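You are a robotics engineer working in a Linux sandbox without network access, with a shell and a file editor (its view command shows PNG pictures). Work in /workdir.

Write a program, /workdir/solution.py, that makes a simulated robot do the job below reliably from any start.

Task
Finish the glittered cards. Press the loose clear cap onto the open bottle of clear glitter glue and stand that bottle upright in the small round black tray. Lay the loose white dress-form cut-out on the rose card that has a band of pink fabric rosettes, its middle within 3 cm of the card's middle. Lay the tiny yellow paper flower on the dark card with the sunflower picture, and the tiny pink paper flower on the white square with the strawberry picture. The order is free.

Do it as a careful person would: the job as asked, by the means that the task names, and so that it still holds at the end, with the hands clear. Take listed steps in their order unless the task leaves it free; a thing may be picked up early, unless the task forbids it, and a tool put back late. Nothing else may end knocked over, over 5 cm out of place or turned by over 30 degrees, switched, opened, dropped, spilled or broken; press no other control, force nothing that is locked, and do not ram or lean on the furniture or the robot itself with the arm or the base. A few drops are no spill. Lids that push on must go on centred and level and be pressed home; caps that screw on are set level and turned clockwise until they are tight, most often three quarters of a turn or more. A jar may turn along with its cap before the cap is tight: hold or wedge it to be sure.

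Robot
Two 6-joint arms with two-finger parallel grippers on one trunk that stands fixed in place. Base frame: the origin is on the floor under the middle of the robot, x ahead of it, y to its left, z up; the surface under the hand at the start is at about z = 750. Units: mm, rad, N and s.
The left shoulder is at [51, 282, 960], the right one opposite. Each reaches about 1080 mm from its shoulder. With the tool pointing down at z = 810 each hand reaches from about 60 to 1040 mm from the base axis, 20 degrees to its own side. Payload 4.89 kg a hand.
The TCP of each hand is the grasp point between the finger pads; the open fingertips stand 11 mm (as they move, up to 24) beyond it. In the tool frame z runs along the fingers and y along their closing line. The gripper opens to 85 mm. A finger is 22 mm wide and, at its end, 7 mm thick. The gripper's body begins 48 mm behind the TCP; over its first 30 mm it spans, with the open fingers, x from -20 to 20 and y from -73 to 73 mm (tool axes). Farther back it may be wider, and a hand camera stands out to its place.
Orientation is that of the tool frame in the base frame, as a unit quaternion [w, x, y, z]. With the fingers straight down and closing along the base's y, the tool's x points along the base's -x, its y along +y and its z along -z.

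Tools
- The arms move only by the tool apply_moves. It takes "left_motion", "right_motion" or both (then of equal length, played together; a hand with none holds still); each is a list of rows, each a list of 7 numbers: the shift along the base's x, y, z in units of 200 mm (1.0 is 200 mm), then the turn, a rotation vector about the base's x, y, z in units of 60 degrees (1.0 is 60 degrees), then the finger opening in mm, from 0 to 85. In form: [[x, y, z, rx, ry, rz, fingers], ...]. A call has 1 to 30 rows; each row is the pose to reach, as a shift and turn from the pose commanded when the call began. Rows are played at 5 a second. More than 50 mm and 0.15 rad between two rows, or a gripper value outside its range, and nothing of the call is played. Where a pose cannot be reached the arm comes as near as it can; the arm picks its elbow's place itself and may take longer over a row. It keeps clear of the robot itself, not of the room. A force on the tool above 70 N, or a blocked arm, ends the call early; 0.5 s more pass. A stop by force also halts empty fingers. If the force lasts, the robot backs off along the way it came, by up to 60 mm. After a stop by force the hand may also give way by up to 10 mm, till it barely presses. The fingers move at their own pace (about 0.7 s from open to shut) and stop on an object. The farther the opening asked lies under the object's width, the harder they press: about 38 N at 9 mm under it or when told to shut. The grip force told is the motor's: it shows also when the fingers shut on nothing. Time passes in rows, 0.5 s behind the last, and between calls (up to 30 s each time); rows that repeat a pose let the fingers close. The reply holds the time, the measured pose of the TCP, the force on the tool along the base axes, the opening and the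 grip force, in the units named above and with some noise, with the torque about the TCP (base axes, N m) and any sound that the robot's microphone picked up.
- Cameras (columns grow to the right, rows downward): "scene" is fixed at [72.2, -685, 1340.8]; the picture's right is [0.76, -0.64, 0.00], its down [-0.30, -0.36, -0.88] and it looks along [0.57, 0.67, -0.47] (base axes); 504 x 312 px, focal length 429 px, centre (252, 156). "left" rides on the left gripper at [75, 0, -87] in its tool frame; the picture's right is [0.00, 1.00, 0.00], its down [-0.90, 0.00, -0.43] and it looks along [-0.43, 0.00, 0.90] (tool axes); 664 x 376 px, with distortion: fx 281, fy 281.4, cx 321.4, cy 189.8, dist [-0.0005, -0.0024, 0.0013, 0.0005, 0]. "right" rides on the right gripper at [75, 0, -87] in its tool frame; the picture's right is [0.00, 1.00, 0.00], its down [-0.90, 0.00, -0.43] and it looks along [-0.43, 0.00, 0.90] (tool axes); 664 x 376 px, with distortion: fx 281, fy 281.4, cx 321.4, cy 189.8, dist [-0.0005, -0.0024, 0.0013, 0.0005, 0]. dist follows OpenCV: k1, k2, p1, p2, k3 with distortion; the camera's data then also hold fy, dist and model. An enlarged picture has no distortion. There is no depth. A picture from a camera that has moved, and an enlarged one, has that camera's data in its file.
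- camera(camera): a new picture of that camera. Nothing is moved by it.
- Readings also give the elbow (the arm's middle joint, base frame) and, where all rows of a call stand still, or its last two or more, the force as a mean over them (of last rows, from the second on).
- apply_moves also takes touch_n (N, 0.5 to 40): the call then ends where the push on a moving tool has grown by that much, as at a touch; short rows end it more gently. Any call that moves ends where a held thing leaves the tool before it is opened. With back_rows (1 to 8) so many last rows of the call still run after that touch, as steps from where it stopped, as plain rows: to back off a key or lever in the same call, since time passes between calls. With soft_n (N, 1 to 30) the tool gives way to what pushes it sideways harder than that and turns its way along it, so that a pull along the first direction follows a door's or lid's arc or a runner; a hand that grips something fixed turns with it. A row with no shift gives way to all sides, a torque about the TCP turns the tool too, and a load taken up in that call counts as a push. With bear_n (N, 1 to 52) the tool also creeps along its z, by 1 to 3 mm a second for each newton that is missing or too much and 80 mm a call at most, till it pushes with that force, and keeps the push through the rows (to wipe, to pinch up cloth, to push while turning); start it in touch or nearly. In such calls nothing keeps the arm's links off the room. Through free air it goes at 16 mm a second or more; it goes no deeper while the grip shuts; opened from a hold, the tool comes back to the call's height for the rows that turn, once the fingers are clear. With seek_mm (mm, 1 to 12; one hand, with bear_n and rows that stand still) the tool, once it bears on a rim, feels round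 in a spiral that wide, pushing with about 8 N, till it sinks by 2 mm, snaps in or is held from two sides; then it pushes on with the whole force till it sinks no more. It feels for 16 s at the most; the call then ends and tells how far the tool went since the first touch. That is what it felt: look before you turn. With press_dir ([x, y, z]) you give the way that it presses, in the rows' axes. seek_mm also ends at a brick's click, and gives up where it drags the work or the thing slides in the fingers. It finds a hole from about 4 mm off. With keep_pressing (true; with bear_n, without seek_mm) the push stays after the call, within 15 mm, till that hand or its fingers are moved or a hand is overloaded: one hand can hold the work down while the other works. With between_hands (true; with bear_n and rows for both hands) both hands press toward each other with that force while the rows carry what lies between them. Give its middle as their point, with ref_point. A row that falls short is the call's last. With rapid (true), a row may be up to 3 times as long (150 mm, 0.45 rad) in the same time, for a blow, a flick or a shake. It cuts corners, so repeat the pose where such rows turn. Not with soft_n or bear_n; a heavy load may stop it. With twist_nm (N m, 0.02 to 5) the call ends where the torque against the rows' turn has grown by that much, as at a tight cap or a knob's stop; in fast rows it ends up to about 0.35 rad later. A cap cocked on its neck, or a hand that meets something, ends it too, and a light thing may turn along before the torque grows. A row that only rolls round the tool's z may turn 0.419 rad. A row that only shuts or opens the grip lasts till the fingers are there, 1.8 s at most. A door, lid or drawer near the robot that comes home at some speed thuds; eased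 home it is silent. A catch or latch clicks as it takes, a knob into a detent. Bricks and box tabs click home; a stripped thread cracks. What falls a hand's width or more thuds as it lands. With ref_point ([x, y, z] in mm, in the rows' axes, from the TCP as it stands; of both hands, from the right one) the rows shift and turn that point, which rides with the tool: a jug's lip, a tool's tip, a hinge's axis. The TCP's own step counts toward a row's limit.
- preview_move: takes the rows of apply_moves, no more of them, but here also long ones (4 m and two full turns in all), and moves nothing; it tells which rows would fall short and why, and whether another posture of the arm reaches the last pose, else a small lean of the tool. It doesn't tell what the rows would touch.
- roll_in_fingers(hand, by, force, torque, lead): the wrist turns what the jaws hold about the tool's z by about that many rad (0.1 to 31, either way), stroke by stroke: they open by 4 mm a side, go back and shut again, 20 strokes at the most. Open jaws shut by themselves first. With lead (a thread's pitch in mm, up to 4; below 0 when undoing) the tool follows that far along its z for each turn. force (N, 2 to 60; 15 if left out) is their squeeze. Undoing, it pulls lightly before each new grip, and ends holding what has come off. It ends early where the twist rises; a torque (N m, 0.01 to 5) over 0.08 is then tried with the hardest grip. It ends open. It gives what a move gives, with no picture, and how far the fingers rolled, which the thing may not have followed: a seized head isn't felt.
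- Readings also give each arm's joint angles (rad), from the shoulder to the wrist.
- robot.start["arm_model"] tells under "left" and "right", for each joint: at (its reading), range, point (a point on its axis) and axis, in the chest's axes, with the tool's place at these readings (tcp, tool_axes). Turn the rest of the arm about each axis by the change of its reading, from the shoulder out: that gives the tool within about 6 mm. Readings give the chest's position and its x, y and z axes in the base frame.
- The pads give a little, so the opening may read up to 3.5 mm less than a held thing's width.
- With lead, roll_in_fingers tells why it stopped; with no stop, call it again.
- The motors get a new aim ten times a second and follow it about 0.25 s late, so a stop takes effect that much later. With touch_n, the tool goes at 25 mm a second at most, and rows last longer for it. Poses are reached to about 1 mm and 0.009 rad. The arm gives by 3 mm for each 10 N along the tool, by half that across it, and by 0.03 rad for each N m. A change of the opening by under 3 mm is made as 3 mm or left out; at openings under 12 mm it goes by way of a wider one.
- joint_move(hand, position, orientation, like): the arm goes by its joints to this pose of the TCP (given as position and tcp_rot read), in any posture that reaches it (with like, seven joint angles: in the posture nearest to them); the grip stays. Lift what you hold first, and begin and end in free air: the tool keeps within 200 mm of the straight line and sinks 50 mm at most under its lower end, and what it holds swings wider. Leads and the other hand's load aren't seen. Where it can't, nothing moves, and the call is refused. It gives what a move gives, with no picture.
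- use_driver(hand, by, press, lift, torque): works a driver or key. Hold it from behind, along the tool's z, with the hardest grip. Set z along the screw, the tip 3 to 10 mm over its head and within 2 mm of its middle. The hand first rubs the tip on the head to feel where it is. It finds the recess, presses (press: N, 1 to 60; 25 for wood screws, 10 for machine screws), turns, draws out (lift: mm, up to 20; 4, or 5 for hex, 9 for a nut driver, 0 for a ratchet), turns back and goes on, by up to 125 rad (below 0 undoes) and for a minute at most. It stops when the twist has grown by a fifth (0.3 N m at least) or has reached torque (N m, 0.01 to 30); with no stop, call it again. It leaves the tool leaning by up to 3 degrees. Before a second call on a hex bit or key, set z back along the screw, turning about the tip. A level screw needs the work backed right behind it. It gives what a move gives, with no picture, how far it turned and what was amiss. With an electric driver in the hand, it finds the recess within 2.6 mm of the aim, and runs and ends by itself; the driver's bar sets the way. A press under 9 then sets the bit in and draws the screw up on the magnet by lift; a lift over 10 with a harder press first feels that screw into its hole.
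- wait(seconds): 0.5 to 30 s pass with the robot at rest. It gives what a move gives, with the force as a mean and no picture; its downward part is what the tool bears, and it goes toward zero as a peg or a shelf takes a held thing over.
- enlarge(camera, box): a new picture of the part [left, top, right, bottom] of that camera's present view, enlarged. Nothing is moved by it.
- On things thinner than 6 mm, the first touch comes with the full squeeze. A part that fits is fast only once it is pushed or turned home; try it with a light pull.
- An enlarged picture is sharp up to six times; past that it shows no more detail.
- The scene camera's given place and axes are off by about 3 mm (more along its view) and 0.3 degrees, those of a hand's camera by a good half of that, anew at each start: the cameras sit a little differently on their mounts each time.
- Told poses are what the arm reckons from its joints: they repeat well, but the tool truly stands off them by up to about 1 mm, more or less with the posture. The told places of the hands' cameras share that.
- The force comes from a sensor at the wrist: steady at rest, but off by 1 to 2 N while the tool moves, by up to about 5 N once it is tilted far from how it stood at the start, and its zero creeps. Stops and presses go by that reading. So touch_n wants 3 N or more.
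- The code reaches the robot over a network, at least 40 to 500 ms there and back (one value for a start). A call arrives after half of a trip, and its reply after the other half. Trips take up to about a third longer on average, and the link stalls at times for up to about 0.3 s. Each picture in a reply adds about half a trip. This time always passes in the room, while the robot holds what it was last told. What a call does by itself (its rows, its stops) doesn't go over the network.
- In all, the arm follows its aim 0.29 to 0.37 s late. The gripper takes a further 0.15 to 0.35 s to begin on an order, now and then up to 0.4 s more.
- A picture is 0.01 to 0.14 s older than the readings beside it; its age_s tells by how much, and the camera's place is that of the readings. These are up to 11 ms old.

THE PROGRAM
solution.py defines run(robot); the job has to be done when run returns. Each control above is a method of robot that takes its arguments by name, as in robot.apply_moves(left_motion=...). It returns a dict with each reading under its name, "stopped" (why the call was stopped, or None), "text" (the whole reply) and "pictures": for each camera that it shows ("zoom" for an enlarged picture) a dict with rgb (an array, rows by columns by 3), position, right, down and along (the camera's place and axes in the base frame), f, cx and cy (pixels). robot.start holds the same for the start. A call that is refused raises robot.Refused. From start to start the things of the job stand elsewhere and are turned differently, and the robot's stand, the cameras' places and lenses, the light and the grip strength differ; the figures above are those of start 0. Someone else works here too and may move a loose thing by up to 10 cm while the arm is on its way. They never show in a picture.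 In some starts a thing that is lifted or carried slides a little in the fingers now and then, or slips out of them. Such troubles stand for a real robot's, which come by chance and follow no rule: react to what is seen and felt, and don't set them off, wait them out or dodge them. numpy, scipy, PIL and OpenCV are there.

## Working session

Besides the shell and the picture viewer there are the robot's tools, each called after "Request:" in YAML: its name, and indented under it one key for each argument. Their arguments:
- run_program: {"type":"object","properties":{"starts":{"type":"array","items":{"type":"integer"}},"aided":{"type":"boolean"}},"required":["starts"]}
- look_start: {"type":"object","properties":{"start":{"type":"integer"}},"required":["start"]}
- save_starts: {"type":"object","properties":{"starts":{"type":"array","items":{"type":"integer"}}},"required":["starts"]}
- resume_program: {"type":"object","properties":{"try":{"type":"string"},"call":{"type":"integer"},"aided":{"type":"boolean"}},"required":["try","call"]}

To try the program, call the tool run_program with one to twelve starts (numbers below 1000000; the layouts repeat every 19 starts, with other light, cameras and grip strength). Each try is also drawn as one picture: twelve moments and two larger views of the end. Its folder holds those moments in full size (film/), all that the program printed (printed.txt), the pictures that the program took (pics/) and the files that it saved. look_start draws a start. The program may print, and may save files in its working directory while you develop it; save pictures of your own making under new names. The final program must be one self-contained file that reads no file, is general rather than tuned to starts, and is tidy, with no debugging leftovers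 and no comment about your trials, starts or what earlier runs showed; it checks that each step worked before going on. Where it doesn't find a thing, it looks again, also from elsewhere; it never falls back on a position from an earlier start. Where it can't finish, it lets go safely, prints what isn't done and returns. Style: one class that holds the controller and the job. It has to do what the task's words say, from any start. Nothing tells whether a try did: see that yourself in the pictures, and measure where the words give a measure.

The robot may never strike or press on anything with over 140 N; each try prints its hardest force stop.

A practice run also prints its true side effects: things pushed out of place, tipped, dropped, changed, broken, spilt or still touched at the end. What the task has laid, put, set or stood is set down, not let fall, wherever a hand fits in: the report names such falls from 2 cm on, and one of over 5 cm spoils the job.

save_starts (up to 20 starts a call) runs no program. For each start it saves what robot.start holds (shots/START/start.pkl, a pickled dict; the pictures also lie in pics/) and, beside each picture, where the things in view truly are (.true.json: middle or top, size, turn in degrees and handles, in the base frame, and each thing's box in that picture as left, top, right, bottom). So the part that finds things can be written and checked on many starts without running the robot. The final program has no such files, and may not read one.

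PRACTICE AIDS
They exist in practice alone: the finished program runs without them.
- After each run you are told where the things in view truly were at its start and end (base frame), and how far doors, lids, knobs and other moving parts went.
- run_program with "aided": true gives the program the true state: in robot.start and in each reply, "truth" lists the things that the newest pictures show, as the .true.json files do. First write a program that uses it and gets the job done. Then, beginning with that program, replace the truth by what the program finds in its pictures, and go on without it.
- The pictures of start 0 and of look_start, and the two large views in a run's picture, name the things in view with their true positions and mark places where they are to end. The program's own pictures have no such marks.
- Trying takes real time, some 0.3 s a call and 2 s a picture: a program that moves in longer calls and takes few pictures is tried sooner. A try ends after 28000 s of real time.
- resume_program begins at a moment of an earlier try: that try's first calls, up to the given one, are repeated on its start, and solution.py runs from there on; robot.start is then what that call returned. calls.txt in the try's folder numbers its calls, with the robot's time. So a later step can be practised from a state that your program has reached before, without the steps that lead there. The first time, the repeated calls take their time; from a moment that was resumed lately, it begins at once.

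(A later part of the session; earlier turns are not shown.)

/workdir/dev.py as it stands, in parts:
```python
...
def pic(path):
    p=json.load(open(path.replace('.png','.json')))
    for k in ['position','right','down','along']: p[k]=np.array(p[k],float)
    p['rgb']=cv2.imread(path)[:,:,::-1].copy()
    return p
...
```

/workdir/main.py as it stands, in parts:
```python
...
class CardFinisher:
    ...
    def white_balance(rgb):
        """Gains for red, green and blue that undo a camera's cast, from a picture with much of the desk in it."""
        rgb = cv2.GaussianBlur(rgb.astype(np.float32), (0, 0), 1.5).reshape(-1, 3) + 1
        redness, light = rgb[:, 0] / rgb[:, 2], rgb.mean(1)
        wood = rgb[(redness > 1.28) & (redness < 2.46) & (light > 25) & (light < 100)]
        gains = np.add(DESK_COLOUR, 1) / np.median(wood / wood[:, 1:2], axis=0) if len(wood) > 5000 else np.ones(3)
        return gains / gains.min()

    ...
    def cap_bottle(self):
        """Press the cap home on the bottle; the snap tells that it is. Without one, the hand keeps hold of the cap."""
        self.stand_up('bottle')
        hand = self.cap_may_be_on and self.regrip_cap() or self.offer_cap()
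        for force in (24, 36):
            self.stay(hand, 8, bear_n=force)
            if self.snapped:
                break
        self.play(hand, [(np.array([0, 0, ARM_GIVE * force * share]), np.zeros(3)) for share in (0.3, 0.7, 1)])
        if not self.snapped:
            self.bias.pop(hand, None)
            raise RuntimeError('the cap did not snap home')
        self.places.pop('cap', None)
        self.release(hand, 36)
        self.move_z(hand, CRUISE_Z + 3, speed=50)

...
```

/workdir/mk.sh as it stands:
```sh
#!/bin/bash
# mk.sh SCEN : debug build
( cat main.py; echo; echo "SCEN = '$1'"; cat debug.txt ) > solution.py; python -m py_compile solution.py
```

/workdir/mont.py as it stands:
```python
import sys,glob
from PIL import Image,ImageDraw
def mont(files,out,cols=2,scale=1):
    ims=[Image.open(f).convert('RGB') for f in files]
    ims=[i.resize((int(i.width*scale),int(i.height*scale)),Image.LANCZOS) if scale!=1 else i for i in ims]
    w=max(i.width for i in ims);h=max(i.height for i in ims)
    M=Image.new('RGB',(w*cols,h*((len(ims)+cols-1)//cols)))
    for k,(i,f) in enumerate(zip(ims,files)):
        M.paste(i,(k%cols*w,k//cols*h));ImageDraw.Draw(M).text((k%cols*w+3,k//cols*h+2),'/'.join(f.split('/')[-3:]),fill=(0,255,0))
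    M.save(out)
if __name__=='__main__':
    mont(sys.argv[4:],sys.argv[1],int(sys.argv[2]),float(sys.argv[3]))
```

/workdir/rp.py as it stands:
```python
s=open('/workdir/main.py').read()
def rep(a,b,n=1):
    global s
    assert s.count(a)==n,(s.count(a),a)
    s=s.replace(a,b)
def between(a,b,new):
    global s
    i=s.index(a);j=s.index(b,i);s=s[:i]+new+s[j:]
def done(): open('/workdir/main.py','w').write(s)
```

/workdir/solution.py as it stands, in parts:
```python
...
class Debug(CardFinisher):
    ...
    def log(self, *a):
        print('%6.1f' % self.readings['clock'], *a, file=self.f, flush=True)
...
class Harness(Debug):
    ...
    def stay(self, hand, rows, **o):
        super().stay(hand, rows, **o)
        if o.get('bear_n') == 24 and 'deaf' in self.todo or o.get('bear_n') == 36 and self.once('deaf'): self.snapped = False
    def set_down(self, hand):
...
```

```bash
cd /workdir && awk '$1>=78 && $1<=125' runs/037_start56/log.txt | grep -v "refine\|look" | sed 's/stopped in row.*changed/STOP/; s/   */ /g' | cut -c1-170 | head -36; echo; awk '$1>=88 && $1<=135' runs/037_start1002/log.txt | grep -v "refine\|look" | sed 's/stopped in row.*changed/STOP/; s/   */ /g' | cut -c1-170 | head -30
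```

```text
 79.5 r 3 [399.3, -251.5, 776.2] [-0.0, 0.0] F [-0.1, 0.5, -0.3] gap 14.0 35.6 
 79.5 TRUE r glue cap [400, -252, 762] -90.0 7
 81.4 r 5 [399.2, -251.5, 875.3] [-0.0, 0.0] F [-0.3, 0.5, -0.8] gap 14.0 36.1 
 81.4 TRUE r glue cap [400, -252, 861] -90.0 7
 83.4 r 5 [304.1, -273.0, 874.1] [-0.0, 0.0] F [0.5, 0.5, -0.3] gap 14.0 35.7 
 83.4 TRUE r glue cap [305, -274, 860] -90.0 6
 83.4 MEASURE bottle [284.0, -273.0] -> bottle [284.0, -275.1] 0 0.93
 84.8 r 1 [283.9, -275.0, 875.5] [-0.0, 0.0] F [0.5, -0.1, -0.3] gap 14.0 35.4 
 84.8 TRUE r glue cap [285, -276, 861] -90.0 6
 84.8 MEASURE held cap [284.0, -275.0] -> held cap [286.4, -275.9] 0 0.75
 84.8 OFFSET [ 2.46675463e+00 -9.86698890e-06]
 84.8 HARNESS miss8
 86.4 r 2 [273.5, -274.6, 870.3] [-0.0, 0.0] F [0.2, 0.7, -0.2] gap 14.0 36.0 
 86.4 TRUE r glue cap [274, -276, 856] -90.0 6
 87.5 r 1 {'touch_n': 3} [273.8, -274.9, 866.3] [-0.0, 0.0] F [0.3, 0.3, -0.2] gap 14.0 35.8 
 87.5 TRUE r glue cap [274, -276, 852] -90.0 7
 92.5 r 24 {'touch_n': 3} [273.8, -274.2, 840.1] [-0.0, 0.0] F [-0.6, 0.4, 1.5] gap 14.0 35.6 STOP by as mu 
 92.5 TRUE r glue cap [274, -275, 826] -90.0 6
 95.0 r 8 {'bear_n': 24} [274.4, -273.7, 838.7] [-0.0, -0.0] F [-3.2, -1.0, 23.3] gap 14.0 35.9 
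 95.0 TRUE lue bottle [285, -274, 791] 56.0 0; r glue cap [275, -274, 825] -90.0 3
 96.4 r 8 {'bear_n': 36} [275.2, -273.5, 839.1] [-0.0, -0.0] F [-1.0, 0.2, 2.9] gap 14.0 35.7 stopped in row 4 (right hand): the force on the tool passed its limit 
 96.4 TRUE lue bottle [286, -274, 791] 56.0 1; r glue cap [276, -274, 825] -90.0 3
 96.4 TROUBLE RuntimeError('the right hand was stopped: stopped in row 4 (right hand): the force on the tool passed its limit at 70 N (the readings are from after the sto
 97.7 r 2 [275.1, -273.6, 874.7] [-0.0, -0.0] F [0.1, 0.2, -0.8] gap 14.0 36.3 
 97.7 TRUE lue bottle [285, -273, 791] 55.0 0; r glue cap [276, -274, 861] -90.0 3
 99.7 r 6 [399.5, -252.0, 874.2] [-0.0, -0.0] F [0.0, 0.4, -0.5] gap 14.0 35.9 
 99.7 TRUE r glue cap [400, -252, 860] -90.0 3
 104.4 r 19 {'touch_n': 3} [399.6, -251.4, 784.4] [-0.0, 0.0] F [0.2, 0.6, 0.1] gap 14.0 36.1 
 104.4 TRUE r glue cap [400, -252, 770] -90.0 3
 107.0 r 21 {'touch_n': 3} [399.4, -251.6, 774.7] [-0.0, 0.0] F [0.1, -0.2, 0.3] gap 14.0 35.8 STOP by as mu 
 107.0 TRUE r glue cap [400, -252, 761] -90.0 3
 109.1 r 3 [399.4, -251.6, 774.7] [0.0, 0.0] F [-0.2, -0.1, 0.3] gap 25.5 0.0 
 109.1 TRUE r glue cap [400, -252, 760] -90.0 0
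 110.5 r 3 [399.2, -251.5, 794.6] [0.0, 0.0] F [0.1, 0.5, -0.5] gap 25.5 0.1 
 112.4 r 5 [399.1, -251.5, 875.0] [0.0, 0.0] F [0.3, 0.4, -0.6] gap 25.5 0.1 
 112.4 BIAS {'right': array([0.78324437, 1.17486656])}

 88.9 r 2 [410.8, -99.2, 870.0] [-60.0, 0.0] F [-0.2, -0.1, 0.0] gap 13.7 34.7 
 88.9 TRUE r glue cap [412, -99, 855] -90.0 6
 90.0 r 1 {'touch_n': 3} [411.0, -99.0, 866.0] [-60.0, 0.0] F [0.1, 0.1, 0.1] gap 13.7 34.9 
 90.0 TRUE r glue cap [413, -99, 852] -89.0 6
 95.1 r 24 {'touch_n': 3} [411.0, -98.7, 840.1] [-60.0, 0.0] F [-0.3, 0.3, 1.3] gap 13.7 34.9 STOP by as mu 
 95.1 TRUE lue bottle [419, -107, 791] -77.0 0; r glue cap [412, -99, 826] -90.0 6
 97.5 r 8 {'bear_n': 24} [411.1, -97.7, 838.4] [-60.0, -0.0] F [-1.7, -0.9, 23.4] gap 13.7 34.4 
 97.5 TRUE lue bottle [419, -106, 791] -77.0 0; r glue cap [412, -98, 825] -91.0 4
 100.0 r 8 {'bear_n': 36} [411.3, -97.4, 838.3] [-60.0, -0.0] F [-4.5, -2.4, 37.5] gap 13.7 34.6 
 100.0 TRUE r glue cap [412, -97, 824] -91.0 5
 101.5 r 3 [410.6, -97.9, 838.9] [-60.0, -0.0] F [0.7, 0.7, 5.6] gap 13.7 34.1 
 101.5 TRUE r glue cap [411, -98, 825] -91.0 4
 101.5 TROUBLE RuntimeError('the cap did not snap home')
 102.8 r 2 [410.1, -98.6, 872.3] [-60.0, -0.0] F [0.2, -0.2, 0.1] gap 13.7 34.5 
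 102.8 TRUE r glue cap [411, -98, 858] -91.0 4
 104.2 r 3 [449.3, -149.7, 875.3] [-60.0, -0.0] F [0.8, 0.1, -0.1] gap 13.7 34.3 
 104.2 TRUE r glue cap [450, -149, 861] -91.0 4
 109.1 r 20 {'touch_n': 3} [449.9, -149.6, 783.7] [-60.0, 0.0] F [-0.2, 0.6, 0.0] gap 13.7 34.6 
 109.1 TRUE r glue cap [451, -149, 770] -91.0 4
 111.6 r 20 {'touch_n': 3} [449.8, -149.7, 775.0] [-60.0, 0.0] F [-0.2, 0.4, 0.0] gap 13.7 34.6 STOP by as muc 
 111.6 TRUE r glue cap [451, -149, 761] -91.0 4
 113.5 r 3 [449.8, -149.7, 775.0] [-60.0, -0.0] F [-0.7, 0.2, -0.5] gap 25.6 0.0 
 113.5 TRUE r glue cap [451, -150, 760] -90.0 0
 115.0 r 3 [449.4, -149.5, 794.8] [-60.0, -0.0] F [-0.1, 0.0, 0.3] gap 25.6 0.1 
 116.8 r 5 [449.3, -149.7, 875.2] [-60.0, -0.0] F [0.5, -0.2, -0.1] gap 25.6 0.1 
 118.1 r 2 [430.9, -119.9, 874.9] [-60.0, -0.0] F [0.1, -0.2, -0.1] gap 25.6 0.1 
 118.1 MEASURE bottle [417.0, -104.0] -> bottle [419.9, -106.5] 0 0.94
 123.5 r 19 [432.7, -90.6, 875.3] [-50.0, 0.0] F [-0.1, 0.0, -0.4] gap 25.6 0.1 
 123.5 MEASURE bottle [420.0, -107.0] -> bottle [418.1, -104.1] 0 0.91
 123.5 BIAS {'right': array([1.56648875, 1.17486656])}
```

```bash
cd /workdir && cat > ext.py <<'EOF'
import glob,os,numpy as np,cv2
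from dev import *
from main import CardFinisher as C
rows=[];seen=set()
for d in glob.glob('runs/*/')+glob.glob('shots/*/'):
    s=int(d.strip('/').split('start')[-1].split('/')[-1])
    for h in('left','right'):
        if (s,h) in seen or not os.path.exists(d+f'pics/000_{h}.json'): continue
        seen.add((s,h));p=pic(d+f'pics/000_{h}.png');g=p['rgb'].astype(np.float32).mean(-1)
        hp=g-cv2.GaussianBlur(g,(0,0),1);lo=cv2.GaussianBlur(g,(0,0),1)-cv2.GaussianBlur(g,(0,0),3)
        rgb=p['rgb'].reshape(-1,3)+1.;red=rgb[:,0]/rgb[:,2];l=rgb.mean(1)
        gn=C.white_balance(p['rgb'])
        rows.append((s,h,np.median(g[:188]),(g>250).mean(),np.median(abs(hp[:120])),np.percentile(abs(hp),99)/np.percentile(abs(lo),99),np.log(gn[0]/gn[2]),np.log(gn[0]*gn[2]/gn[1]**2),((red>1.28)&(red<2.46)&(l>25)&(l<100)).sum()))
print(len(rows))
for i,n in enumerate(['bright','clipped','grain','sharp','cast','green','wood'],2):
    r=sorted(rows,key=lambda x:x[i]);f=lambda x:f'{x[0]}{x[1][0]}:{x[i]:.3g}'
    print(n,'median %.3g'%r[len(r)//2][i],'low',[f(x) for x in r[:6]],'high',[f(x) for x in r[-6:]])
EOF
python ext.py
```

```text
230
bright median 49 low ['1041l:30', '52l:30.3', '1015l:31.7', '1011l:33', '1003l:33.3', '17l:34.7'] high ['1036r:66', '1014r:66.3', '1029r:66.7', '1033l:70.3', '1011r:70.7', '1037l:72.3']
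clipped median 0.00156 low ['11l:0', '17l:0', '6l:0', '8r:0', '35l:0', '35r:0'] high ['1031r:0.0342', '17r:0.0363', '1058r:0.037', '42r:0.0379', '1016r:0.0448', '1011r:0.0465']
grain median 0.706 low ['23r:0.351', '1023r:0.352', '17l:0.357', '57r:0.363', '1012l:0.365', '1001r:0.372'] high ['1049r:1.24', '11l:1.28', '1056l:1.28', '3r:1.29', '42r:1.31', '1056r:1.34']
sharp median 0.668 low ['30r:0.398', '1027r:0.403', '13r:0.405', '1012l:0.407', '15r:0.412', '1001r:0.416'] high ['18l:1.01', '59l:1.02', '1006r:1.02', '1019r:1.03', '1013r:1.06', '3l:1.09']
cast median 0.0129 low ['53l:-0.148', '1016l:-0.143', '1054r:-0.13', '10l:-0.119', '1025l:-0.115', '1046r:-0.113'] high ['25r:0.0929', '1004l:0.0931', '48r:0.0951', '1037r:0.0959', '1024r:0.097', '1007r:0.129']
green median -0.000408 low ['1046l:-0.0758', '1016l:-0.0742', '1059l:-0.0612', '1014l:-0.0581', '3r:-0.0527', '44r:-0.0416'] high ['23l:0.049', '8r:0.049', '1048l:0.0531', '1055l:0.0544', '1055r:0.0548', '1046r:0.198']
wood median 1.24e+05 low ['1018l:7.01e+04', '2l:7.57e+04', '49l:7.6e+04', '11l:7.95e+04', '1027l:8.13e+04', '1033l:8.3e+04'] high ['46r:1.61e+05', '1017l:1.66e+05', '10l:1.66e+05', '13l:1.67e+05', '1055r:1.69e+05', '1020r:1.7e+05']
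```

```bash
cd /workdir && echo "snap at 24:" $(grep -h "bear_n': 24" runs/*/log.txt | grep -c snap) "no snap at 24:" $(grep -h "bear_n': 24" runs/*/log.txt | grep -vc snap) "snap at 36:" $(grep -h "bear_n': 36" runs/*/log.txt | grep -c snap); grep "bear_n': 36" runs/*/log.txt | cut -c1-170; python mont.py m.png 3 0.62 shots/1046/pics/000_right.png shots/1046/pics/000_left.png shots/1016/pics/000_left.png shots/1054/pics/000_right.png shots/1041/pics/000_left.png shots/1011/pics/000_right.png shots/1007/pics/000_right.png shots/1055/pics/000_right.png shots/1037/pics/000_left.png
```

```text
snap at 24: 43 no snap at 24: 57 snap at 36: 0
runs/023_start15/log.txt:  98.4 r 8 {'bear_n': 36} [405.9, -331.7, 839.1] [34.0, 0.0] F [-6.1, -2.1, 37.8] gap 12.0 24.1  
runs/023_start16/log.txt: 101.6 r 8 {'bear_n': 36} [288.2, -245.4, 839.2] [-0.0, 0.0] F [-2.7, -0.6, 35.0] gap 14.0 33.8  
runs/023_start16/log.txt: 135.7 r 8 {'bear_n': 36} [400.4, -249.2, 839.3] [0.0, 0.0] F [-2.2, 0.2, 38.1] gap 14.0 32.2  
runs/023_start16/log.txt: 163.6 r 8 {'bear_n': 36} [398.6, -250.3, 839.3] [0.0, 0.0] F [-2.9, -0.1, 37.2] gap 14.0 32.1  
runs/023_start16/log.txt: 191.3 r 8 {'bear_n': 36} [397.3, -250.4, 839.4] [0.0, 0.0] F [-3.1, -0.2, 37.6] gap 14.0 31.4  
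runs/023_start16/log.txt: 219.3 r 8 {'bear_n': 36} [395.2, -251.0, 839.3] [0.0, 0.0] F [-2.3, 0.5, 35.0] gap 14.0 32.1  
runs/023_start16/log.txt: 247.1 r 8 {'bear_n': 36} [394.3, -251.3, 839.1] [0.0, 0.0] F [-2.0, 0.4, 35.4] gap 14.0 31.8  
runs/023_start16/log.txt: 266.6 r 8 {'bear_n': 36} [394.0, -251.2, 839.2] [0.0, 0.0] F [-1.5, -0.2, 35.4] gap 14.0 32.1  
runs/023_start16/log.txt: 294.5 r 8 {'bear_n': 36} [392.3, -250.9, 839.1] [0.0, 0.0] F [-1.3, 0.5, 35.8] gap 14.0 32.1  
runs/023_start16/log.txt: 322.3 r 8 {'bear_n': 36} [390.6, -252.7, 839.2] [0.0, 0.0] F [-2.0, 1.1, 35.6] gap 14.0 32.3  
runs/023_start16/log.txt: 350.0 r 8 {'bear_n': 36} [388.3, -252.6, 839.3] [0.0, 0.0] F [-2.2, 0.7, 35.5] gap 14.0 31.5  
runs/024_start29/log.txt:  96.4 r 8 {'bear_n': 36} [544.3, -114.1, 839.6] [0.0, -0.0] F [-2.8, -0.1, 37.5] gap 14.0 28.4  
runs/024_start29/log.txt: 113.2 r 8 {'bear_n': 36} [544.0, -113.6, 839.5] [0.0, 0.0] F [-2.6, -1.6, 36.2] gap 14.0 26.0  
runs/024_start29/log.txt: 130.1 r 8 {'bear_n': 36} [545.0, -113.1, 839.6] [0.0, 0.0] F [-3.2, -1.6, 36.7] gap 14.0 25.9  
runs/024_start29/log.txt: 147.3 r 8 {'bear_n': 36} [545.9, -112.5, 839.7] [0.0, 0.0] F [-3.4, -1.6, 36.2] gap 14.0 26.5  
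runs/024_start29/log.txt: 164.1 r 8 {'bear_n': 36} [545.7, -112.0, 839.6] [0.0, 0.0] F [-2.8, -1.1, 34.4] gap 14.0 26.6  
runs/024_start29/log.txt: 180.9 r 8 {'bear_n': 36} [546.2, -111.9, 839.8] [0.0, 0.0] F [-2.5, -1.5, 36.2] gap 14.0 26.3  
runs/024_start29/log.txt: 197.8 r 8 {'bear_n': 36} [545.6, -111.7, 839.4] [0.0, 0.0] F [-4.4, -2.3, 34.5] gap 14.0 26.0  
runs/024_start29/log.txt: 214.6 r 8 {'bear_n': 36} [545.9, -111.5, 839.6] [0.0, 0.0] F [-4.9, -1.9, 35.7] gap 14.0 25.8  
runs/024_start29/log.txt: 231.6 r 8 {'bear_n': 36} [548.1, -110.4, 839.4] [0.0, 0.0] F [-2.5, -0.8, 36.2] gap 14.0 26.2  
runs/024_start29/log.txt: 248.4 r 8 {'bear_n': 36} [546.9, -110.7, 839.4] [0.0, 0.0] F [-4.2, -1.6, 36.5] gap 14.0 26.2  
runs/024_start29/log.txt: 820.2 l 8 {'bear_n': 36} [884.4, 68.9, 845.3] [0.0, 0.0] F [-3.4, 0.8, 35.5] gap 12.0 24.3  
runs/024_start29/log.txt: 839.9 l 8 {'bear_n': 36} [885.7, 69.0, 845.1] [0.0, 0.0] F [-2.4, 0.2, 35.9] gap 12.0 24.3  
runs/024_start29/log.txt: 859.3 l 8 {'bear_n': 36} [885.9, 68.7, 845.2] [0.0, 0.0] F [-6.0, 0.7, 37.6] gap 12.0 25.0  
runs/024_start29/log.txt: 878.8 l 8 {'bear_n': 36} [887.2, 68.9, 845.3] [0.0, 0.0] F [-4.0, 1.3, 36.2] gap 12.0 24.1  
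runs/024_start29/log.txt: 898.1 l 8 {'bear_n': 36} [888.6, 69.2, 845.5] [0.0, 0.0] F [-3.3, 0.9, 36.0] gap 12.0 24.3  
runs/024_start29/log.txt: 917.7 l 8 {'bear_n': 36} [889.5, 68.6, 845.2] [0.0, 0.0] F [-3.5, 0.9, 35.2] gap 12.0 25.0  
runs/024_start29/log.txt: 937.4 l 8 {'bear_n': 36} [890.6, 68.8, 845.3] [0.0, 0.0] F [-3.7, 1.1, 35.9] gap 12.0 24.6  
runs/024_start29/log.txt: 956.7 l 8 {'bear_n': 36} [891.2, 69.3, 845.3] [0.0, 0.0] F [-3.4, 0.4, 35.5] gap 12.0 25.0  
runs/024_start29/log.txt: 976.2 l 8 {'bear_n': 36} [893.2, 69.7, 845.3] [0.0, 0.0] F [-2.2, 0.3, 35.5] gap 12.0 24.7  
runs/024_start29/log.txt: 995.5 l 8 {'bear_n': 36} [893.6, 69.5, 845.2] [0.0, 0.0] F [-2.3, 0.2, 36.7] gap 12.0 24.8  
runs/024_start32/log.txt: 102.3 r 8 {'bear_n': 36} [570.8, -205.7, 838.9] [-16.0, -0.0] F [-5.8, -1.6, 33.2] gap 11.9 23.7  
runs/024_start32/log.txt: 120.7 r 8 {'bear_n': 36} [568.7, -205.2, 838.9] [0.0, 0.0] F [-5.6, -2.2, 36.6] gap 12.8 26.1  
runs/024_start32/log.txt: 138.7 r 8 {'bear_n': 36} [569.5, -205.5, 838.8] [0.0, 0.0] F [-5.8, 0.0, 36.3] gap 11.9 24.5  
runs/024_start32/log.txt: 156.4 r 8 {'bear_n': 36} [569.5, -205.4, 838.9] [0.0, 0.0] F [-6.3, -0.9, 36.4] gap 11.9 24.5  
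runs/024_start32/log.txt: 174.2 r 8 {'bear_n': 36} [569.4, -205.4, 838.9] [0.0, 0.0] F [-5.4, -2.1, 34.3] gap 11.9 24.4  
runs/024_start32/log.txt: 192.0 r 8 {'bear_n': 36} [570.3, -205.3, 838.9] [0.0, 0.0] F [-5.7, -2.3, 36.5] gap 11.9 24.8  
runs/024_start32/log.txt: 210.1 r 8 {'bear_n': 36} [570.4, -205.1, 838.8] [0.0, 0.0] F [-5.6, 0.7, 36.9] gap 11.9 24.9  
runs/024_start32/log.txt: 228.1 r 8 {'bear_n': 36} [570.6, -205.4, 838.8] [0.0, 0.0] F [-6.2, -0.4, 36.5] gap 11.9 25.1  
runs/024_start32/log.txt: 245.8 r 8 {'bear_n': 36} [571.5, -205.3, 839.1] [0.0, 0.0] F [-5.7, 0.1, 36.4] gap 11.9 25.1  
runs/024_start32/log.txt: 263.6 r 8 {'bear_n': 36} [571.7, -205.2, 839.0] [0.0, 0.0] F [-6.3, 0.4, 35.7] gap 11.9 24.8  
runs/024_start32/log.txt: 629.5 l 8 {'bear_n': 36} [885.3, 165.3, 845.3] [0.0, 0.0] F [-3.9, 1.3, 36.5] gap 13.6 26.7  
runs/024_start32/log.txt: 649.8 l 8 {'bear_n': 36} [886.8, 164.3, 845.6] [0.0, 0.0] F [-4.1, 1.7, 35.5] gap 12.5 24.6  
runs/024_start32/log.txt: 670.8 l 8 {'bear_n': 36} [887.9, 163.7, 845.6] [0.0, 0.0] F [-5.0, 1.0, 35.1] gap 11.9 24.9  
runs/024_start32/log.txt: 691.6 l 8 {'bear_n': 36} [888.8, 163.6, 845.5] [0.0, 0.0] F [-4.7, 1.5, 35.3] gap 11.9 24.8  
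runs/024_start32/log.txt: 712.1 l 8 {'bear_n': 36} [890.0, 162.9, 845.6] [0.0, 0.0] F [-4.2, 1.1, 34.5] gap 11.9 24.2  
runs/024_start32/log.txt: 732.6 l 8 {'bear_n': 36} [891.7, 162.7, 845.4] [0.0, 0.0] F [-5.7, 1.5, 35.7] gap 11.9 25.3  
runs/024_start32/log.txt: 753.3 l 8 {'bear_n': 36} [892.8, 162.8, 845.6] [0.0, 0.0] F [-6.4, 1.0, 37.0] gap 11.9 25.0  
runs/024_start32/log.txt: 774.1 l 8 {'bear_n': 36} [893.5, 162.2, 845.5] [0.0, 0.0] F [-4.1, 1.6, 33.5] gap 11.9 24.9  
runs/024_start32/log.txt: 794.8 l 8 {'bear_n': 36} [894.2, 162.1, 845.6] [0.0, 0.0] F [-3.7, 0.2, 32.6] gap 11.9 24.8  
runs/024_start32/log.txt: 815.3 l 8 {'bear_n': 36} [895.7, 162.4, 845.7] [0.0, 0.0] F [-4.6, 1.7, 32.4] gap 11.9 24.6  
runs/024_start34/log.txt:  95.4 r 8 {'bear_n': 36} [403.5, -332.4, 839.3] [13.0, -0.0] F [-3.5, -3.8, 36.0] gap 12.8 21.5  
runs/024_start35/log.txt:  97.2 r 8 {'bear_n': 36} [286.7, -249.6, 839.4] [15.0, 0.0] F [-6.4, 0.6, 36.1] gap 13.3 25.3  
runs/024_start35/log.txt: 114.3 r 8 {'bear_n': 36} [287.0, -250.8, 839.1] [0.0, 0.0] F [-3.4, 0.2, 35.2] gap 13.6 30.3  
runs/024_start35/log.txt: 130.9 r 8 {'bear_n': 36} [285.9, -251.3, 839.2] [0.0, 0.0] F [-1.8, -1.1, 35.7] gap 13.6 28.2  
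runs/024_start35/log.txt: 147.7 r 8 {'bear_n': 36} [285.2, -252.5, 839.0] [0.0, 0.0] F [-2.9, -0.1, 35.1] gap 13.3 28.1  
runs/024_start35/log.txt: 164.5 r 8 {'bear_n': 36} [283.5, -252.2, 839.1] [0.0, 0.0] F [-3.5, 0.8, 35.2] gap 12.4 27.7  
runs/024_start35/log.txt: 181.1 r 8 {'bear_n': 36} [281.6, -253.2, 839.1] [0.0, 0.0] F [-5.9, -2.3, 35.9] gap 12.1 26.6  
runs/024_start35/log.txt: 198.2 r 8 {'bear_n': 36} [280.0, -253.3, 839.2] [0.0, 0.0] F [-5.0, -1.7, 34.2] gap 12.1 26.2  
runs/033_start52/log.txt:  97.5 r 8 {'bear_n': 36} [423.8, -111.9, 839.1] [-60.0, -0.0] F [-2.0, -4.8, 35.5] gap 13.6 26.8  
runs/037_start1002/log.txt: 100.0 r 8 {'bear_n': 36} [411.3, -97.4, 838.3] [-60.0, -0.0] F [-4.5, -2.4, 37.5] gap 13.7 34.6  
runs/037_start56/log.txt:  96.4 r 8 {'bear_n': 36} [275.2, -273.5, 839.1] [-0.0, -0.0] F [-1.0, 0.2, 2.9] gap 14.0 35.7 stopped in row 4 (right hand): the force on the to
```

View /workdir/m.png

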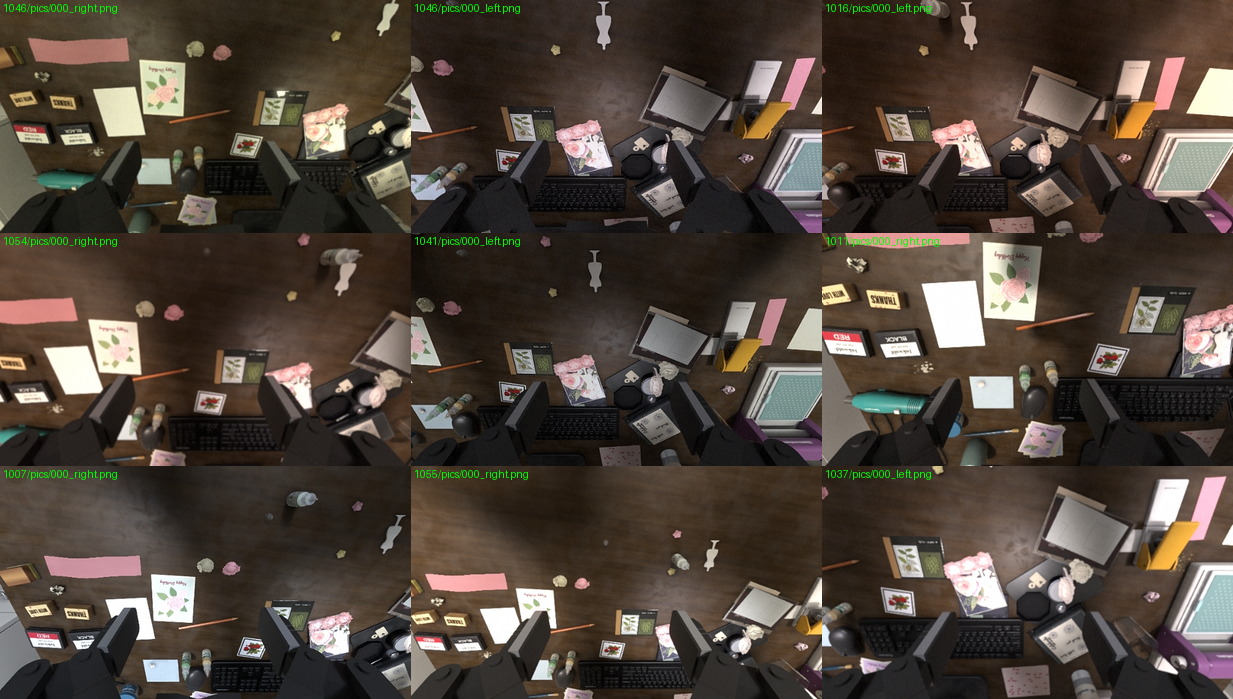

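```bash
cd /workdir && python - <<'EOF'
from rp import *
rep("for force in (24, 36):","for force in (24, 30):")
done()
EOF
sed -i "s/o.get('bear_n') == 36/o.get('bear_n') == 30/" debug.txt; ./mk.sh none
```

```text
(no output)
```

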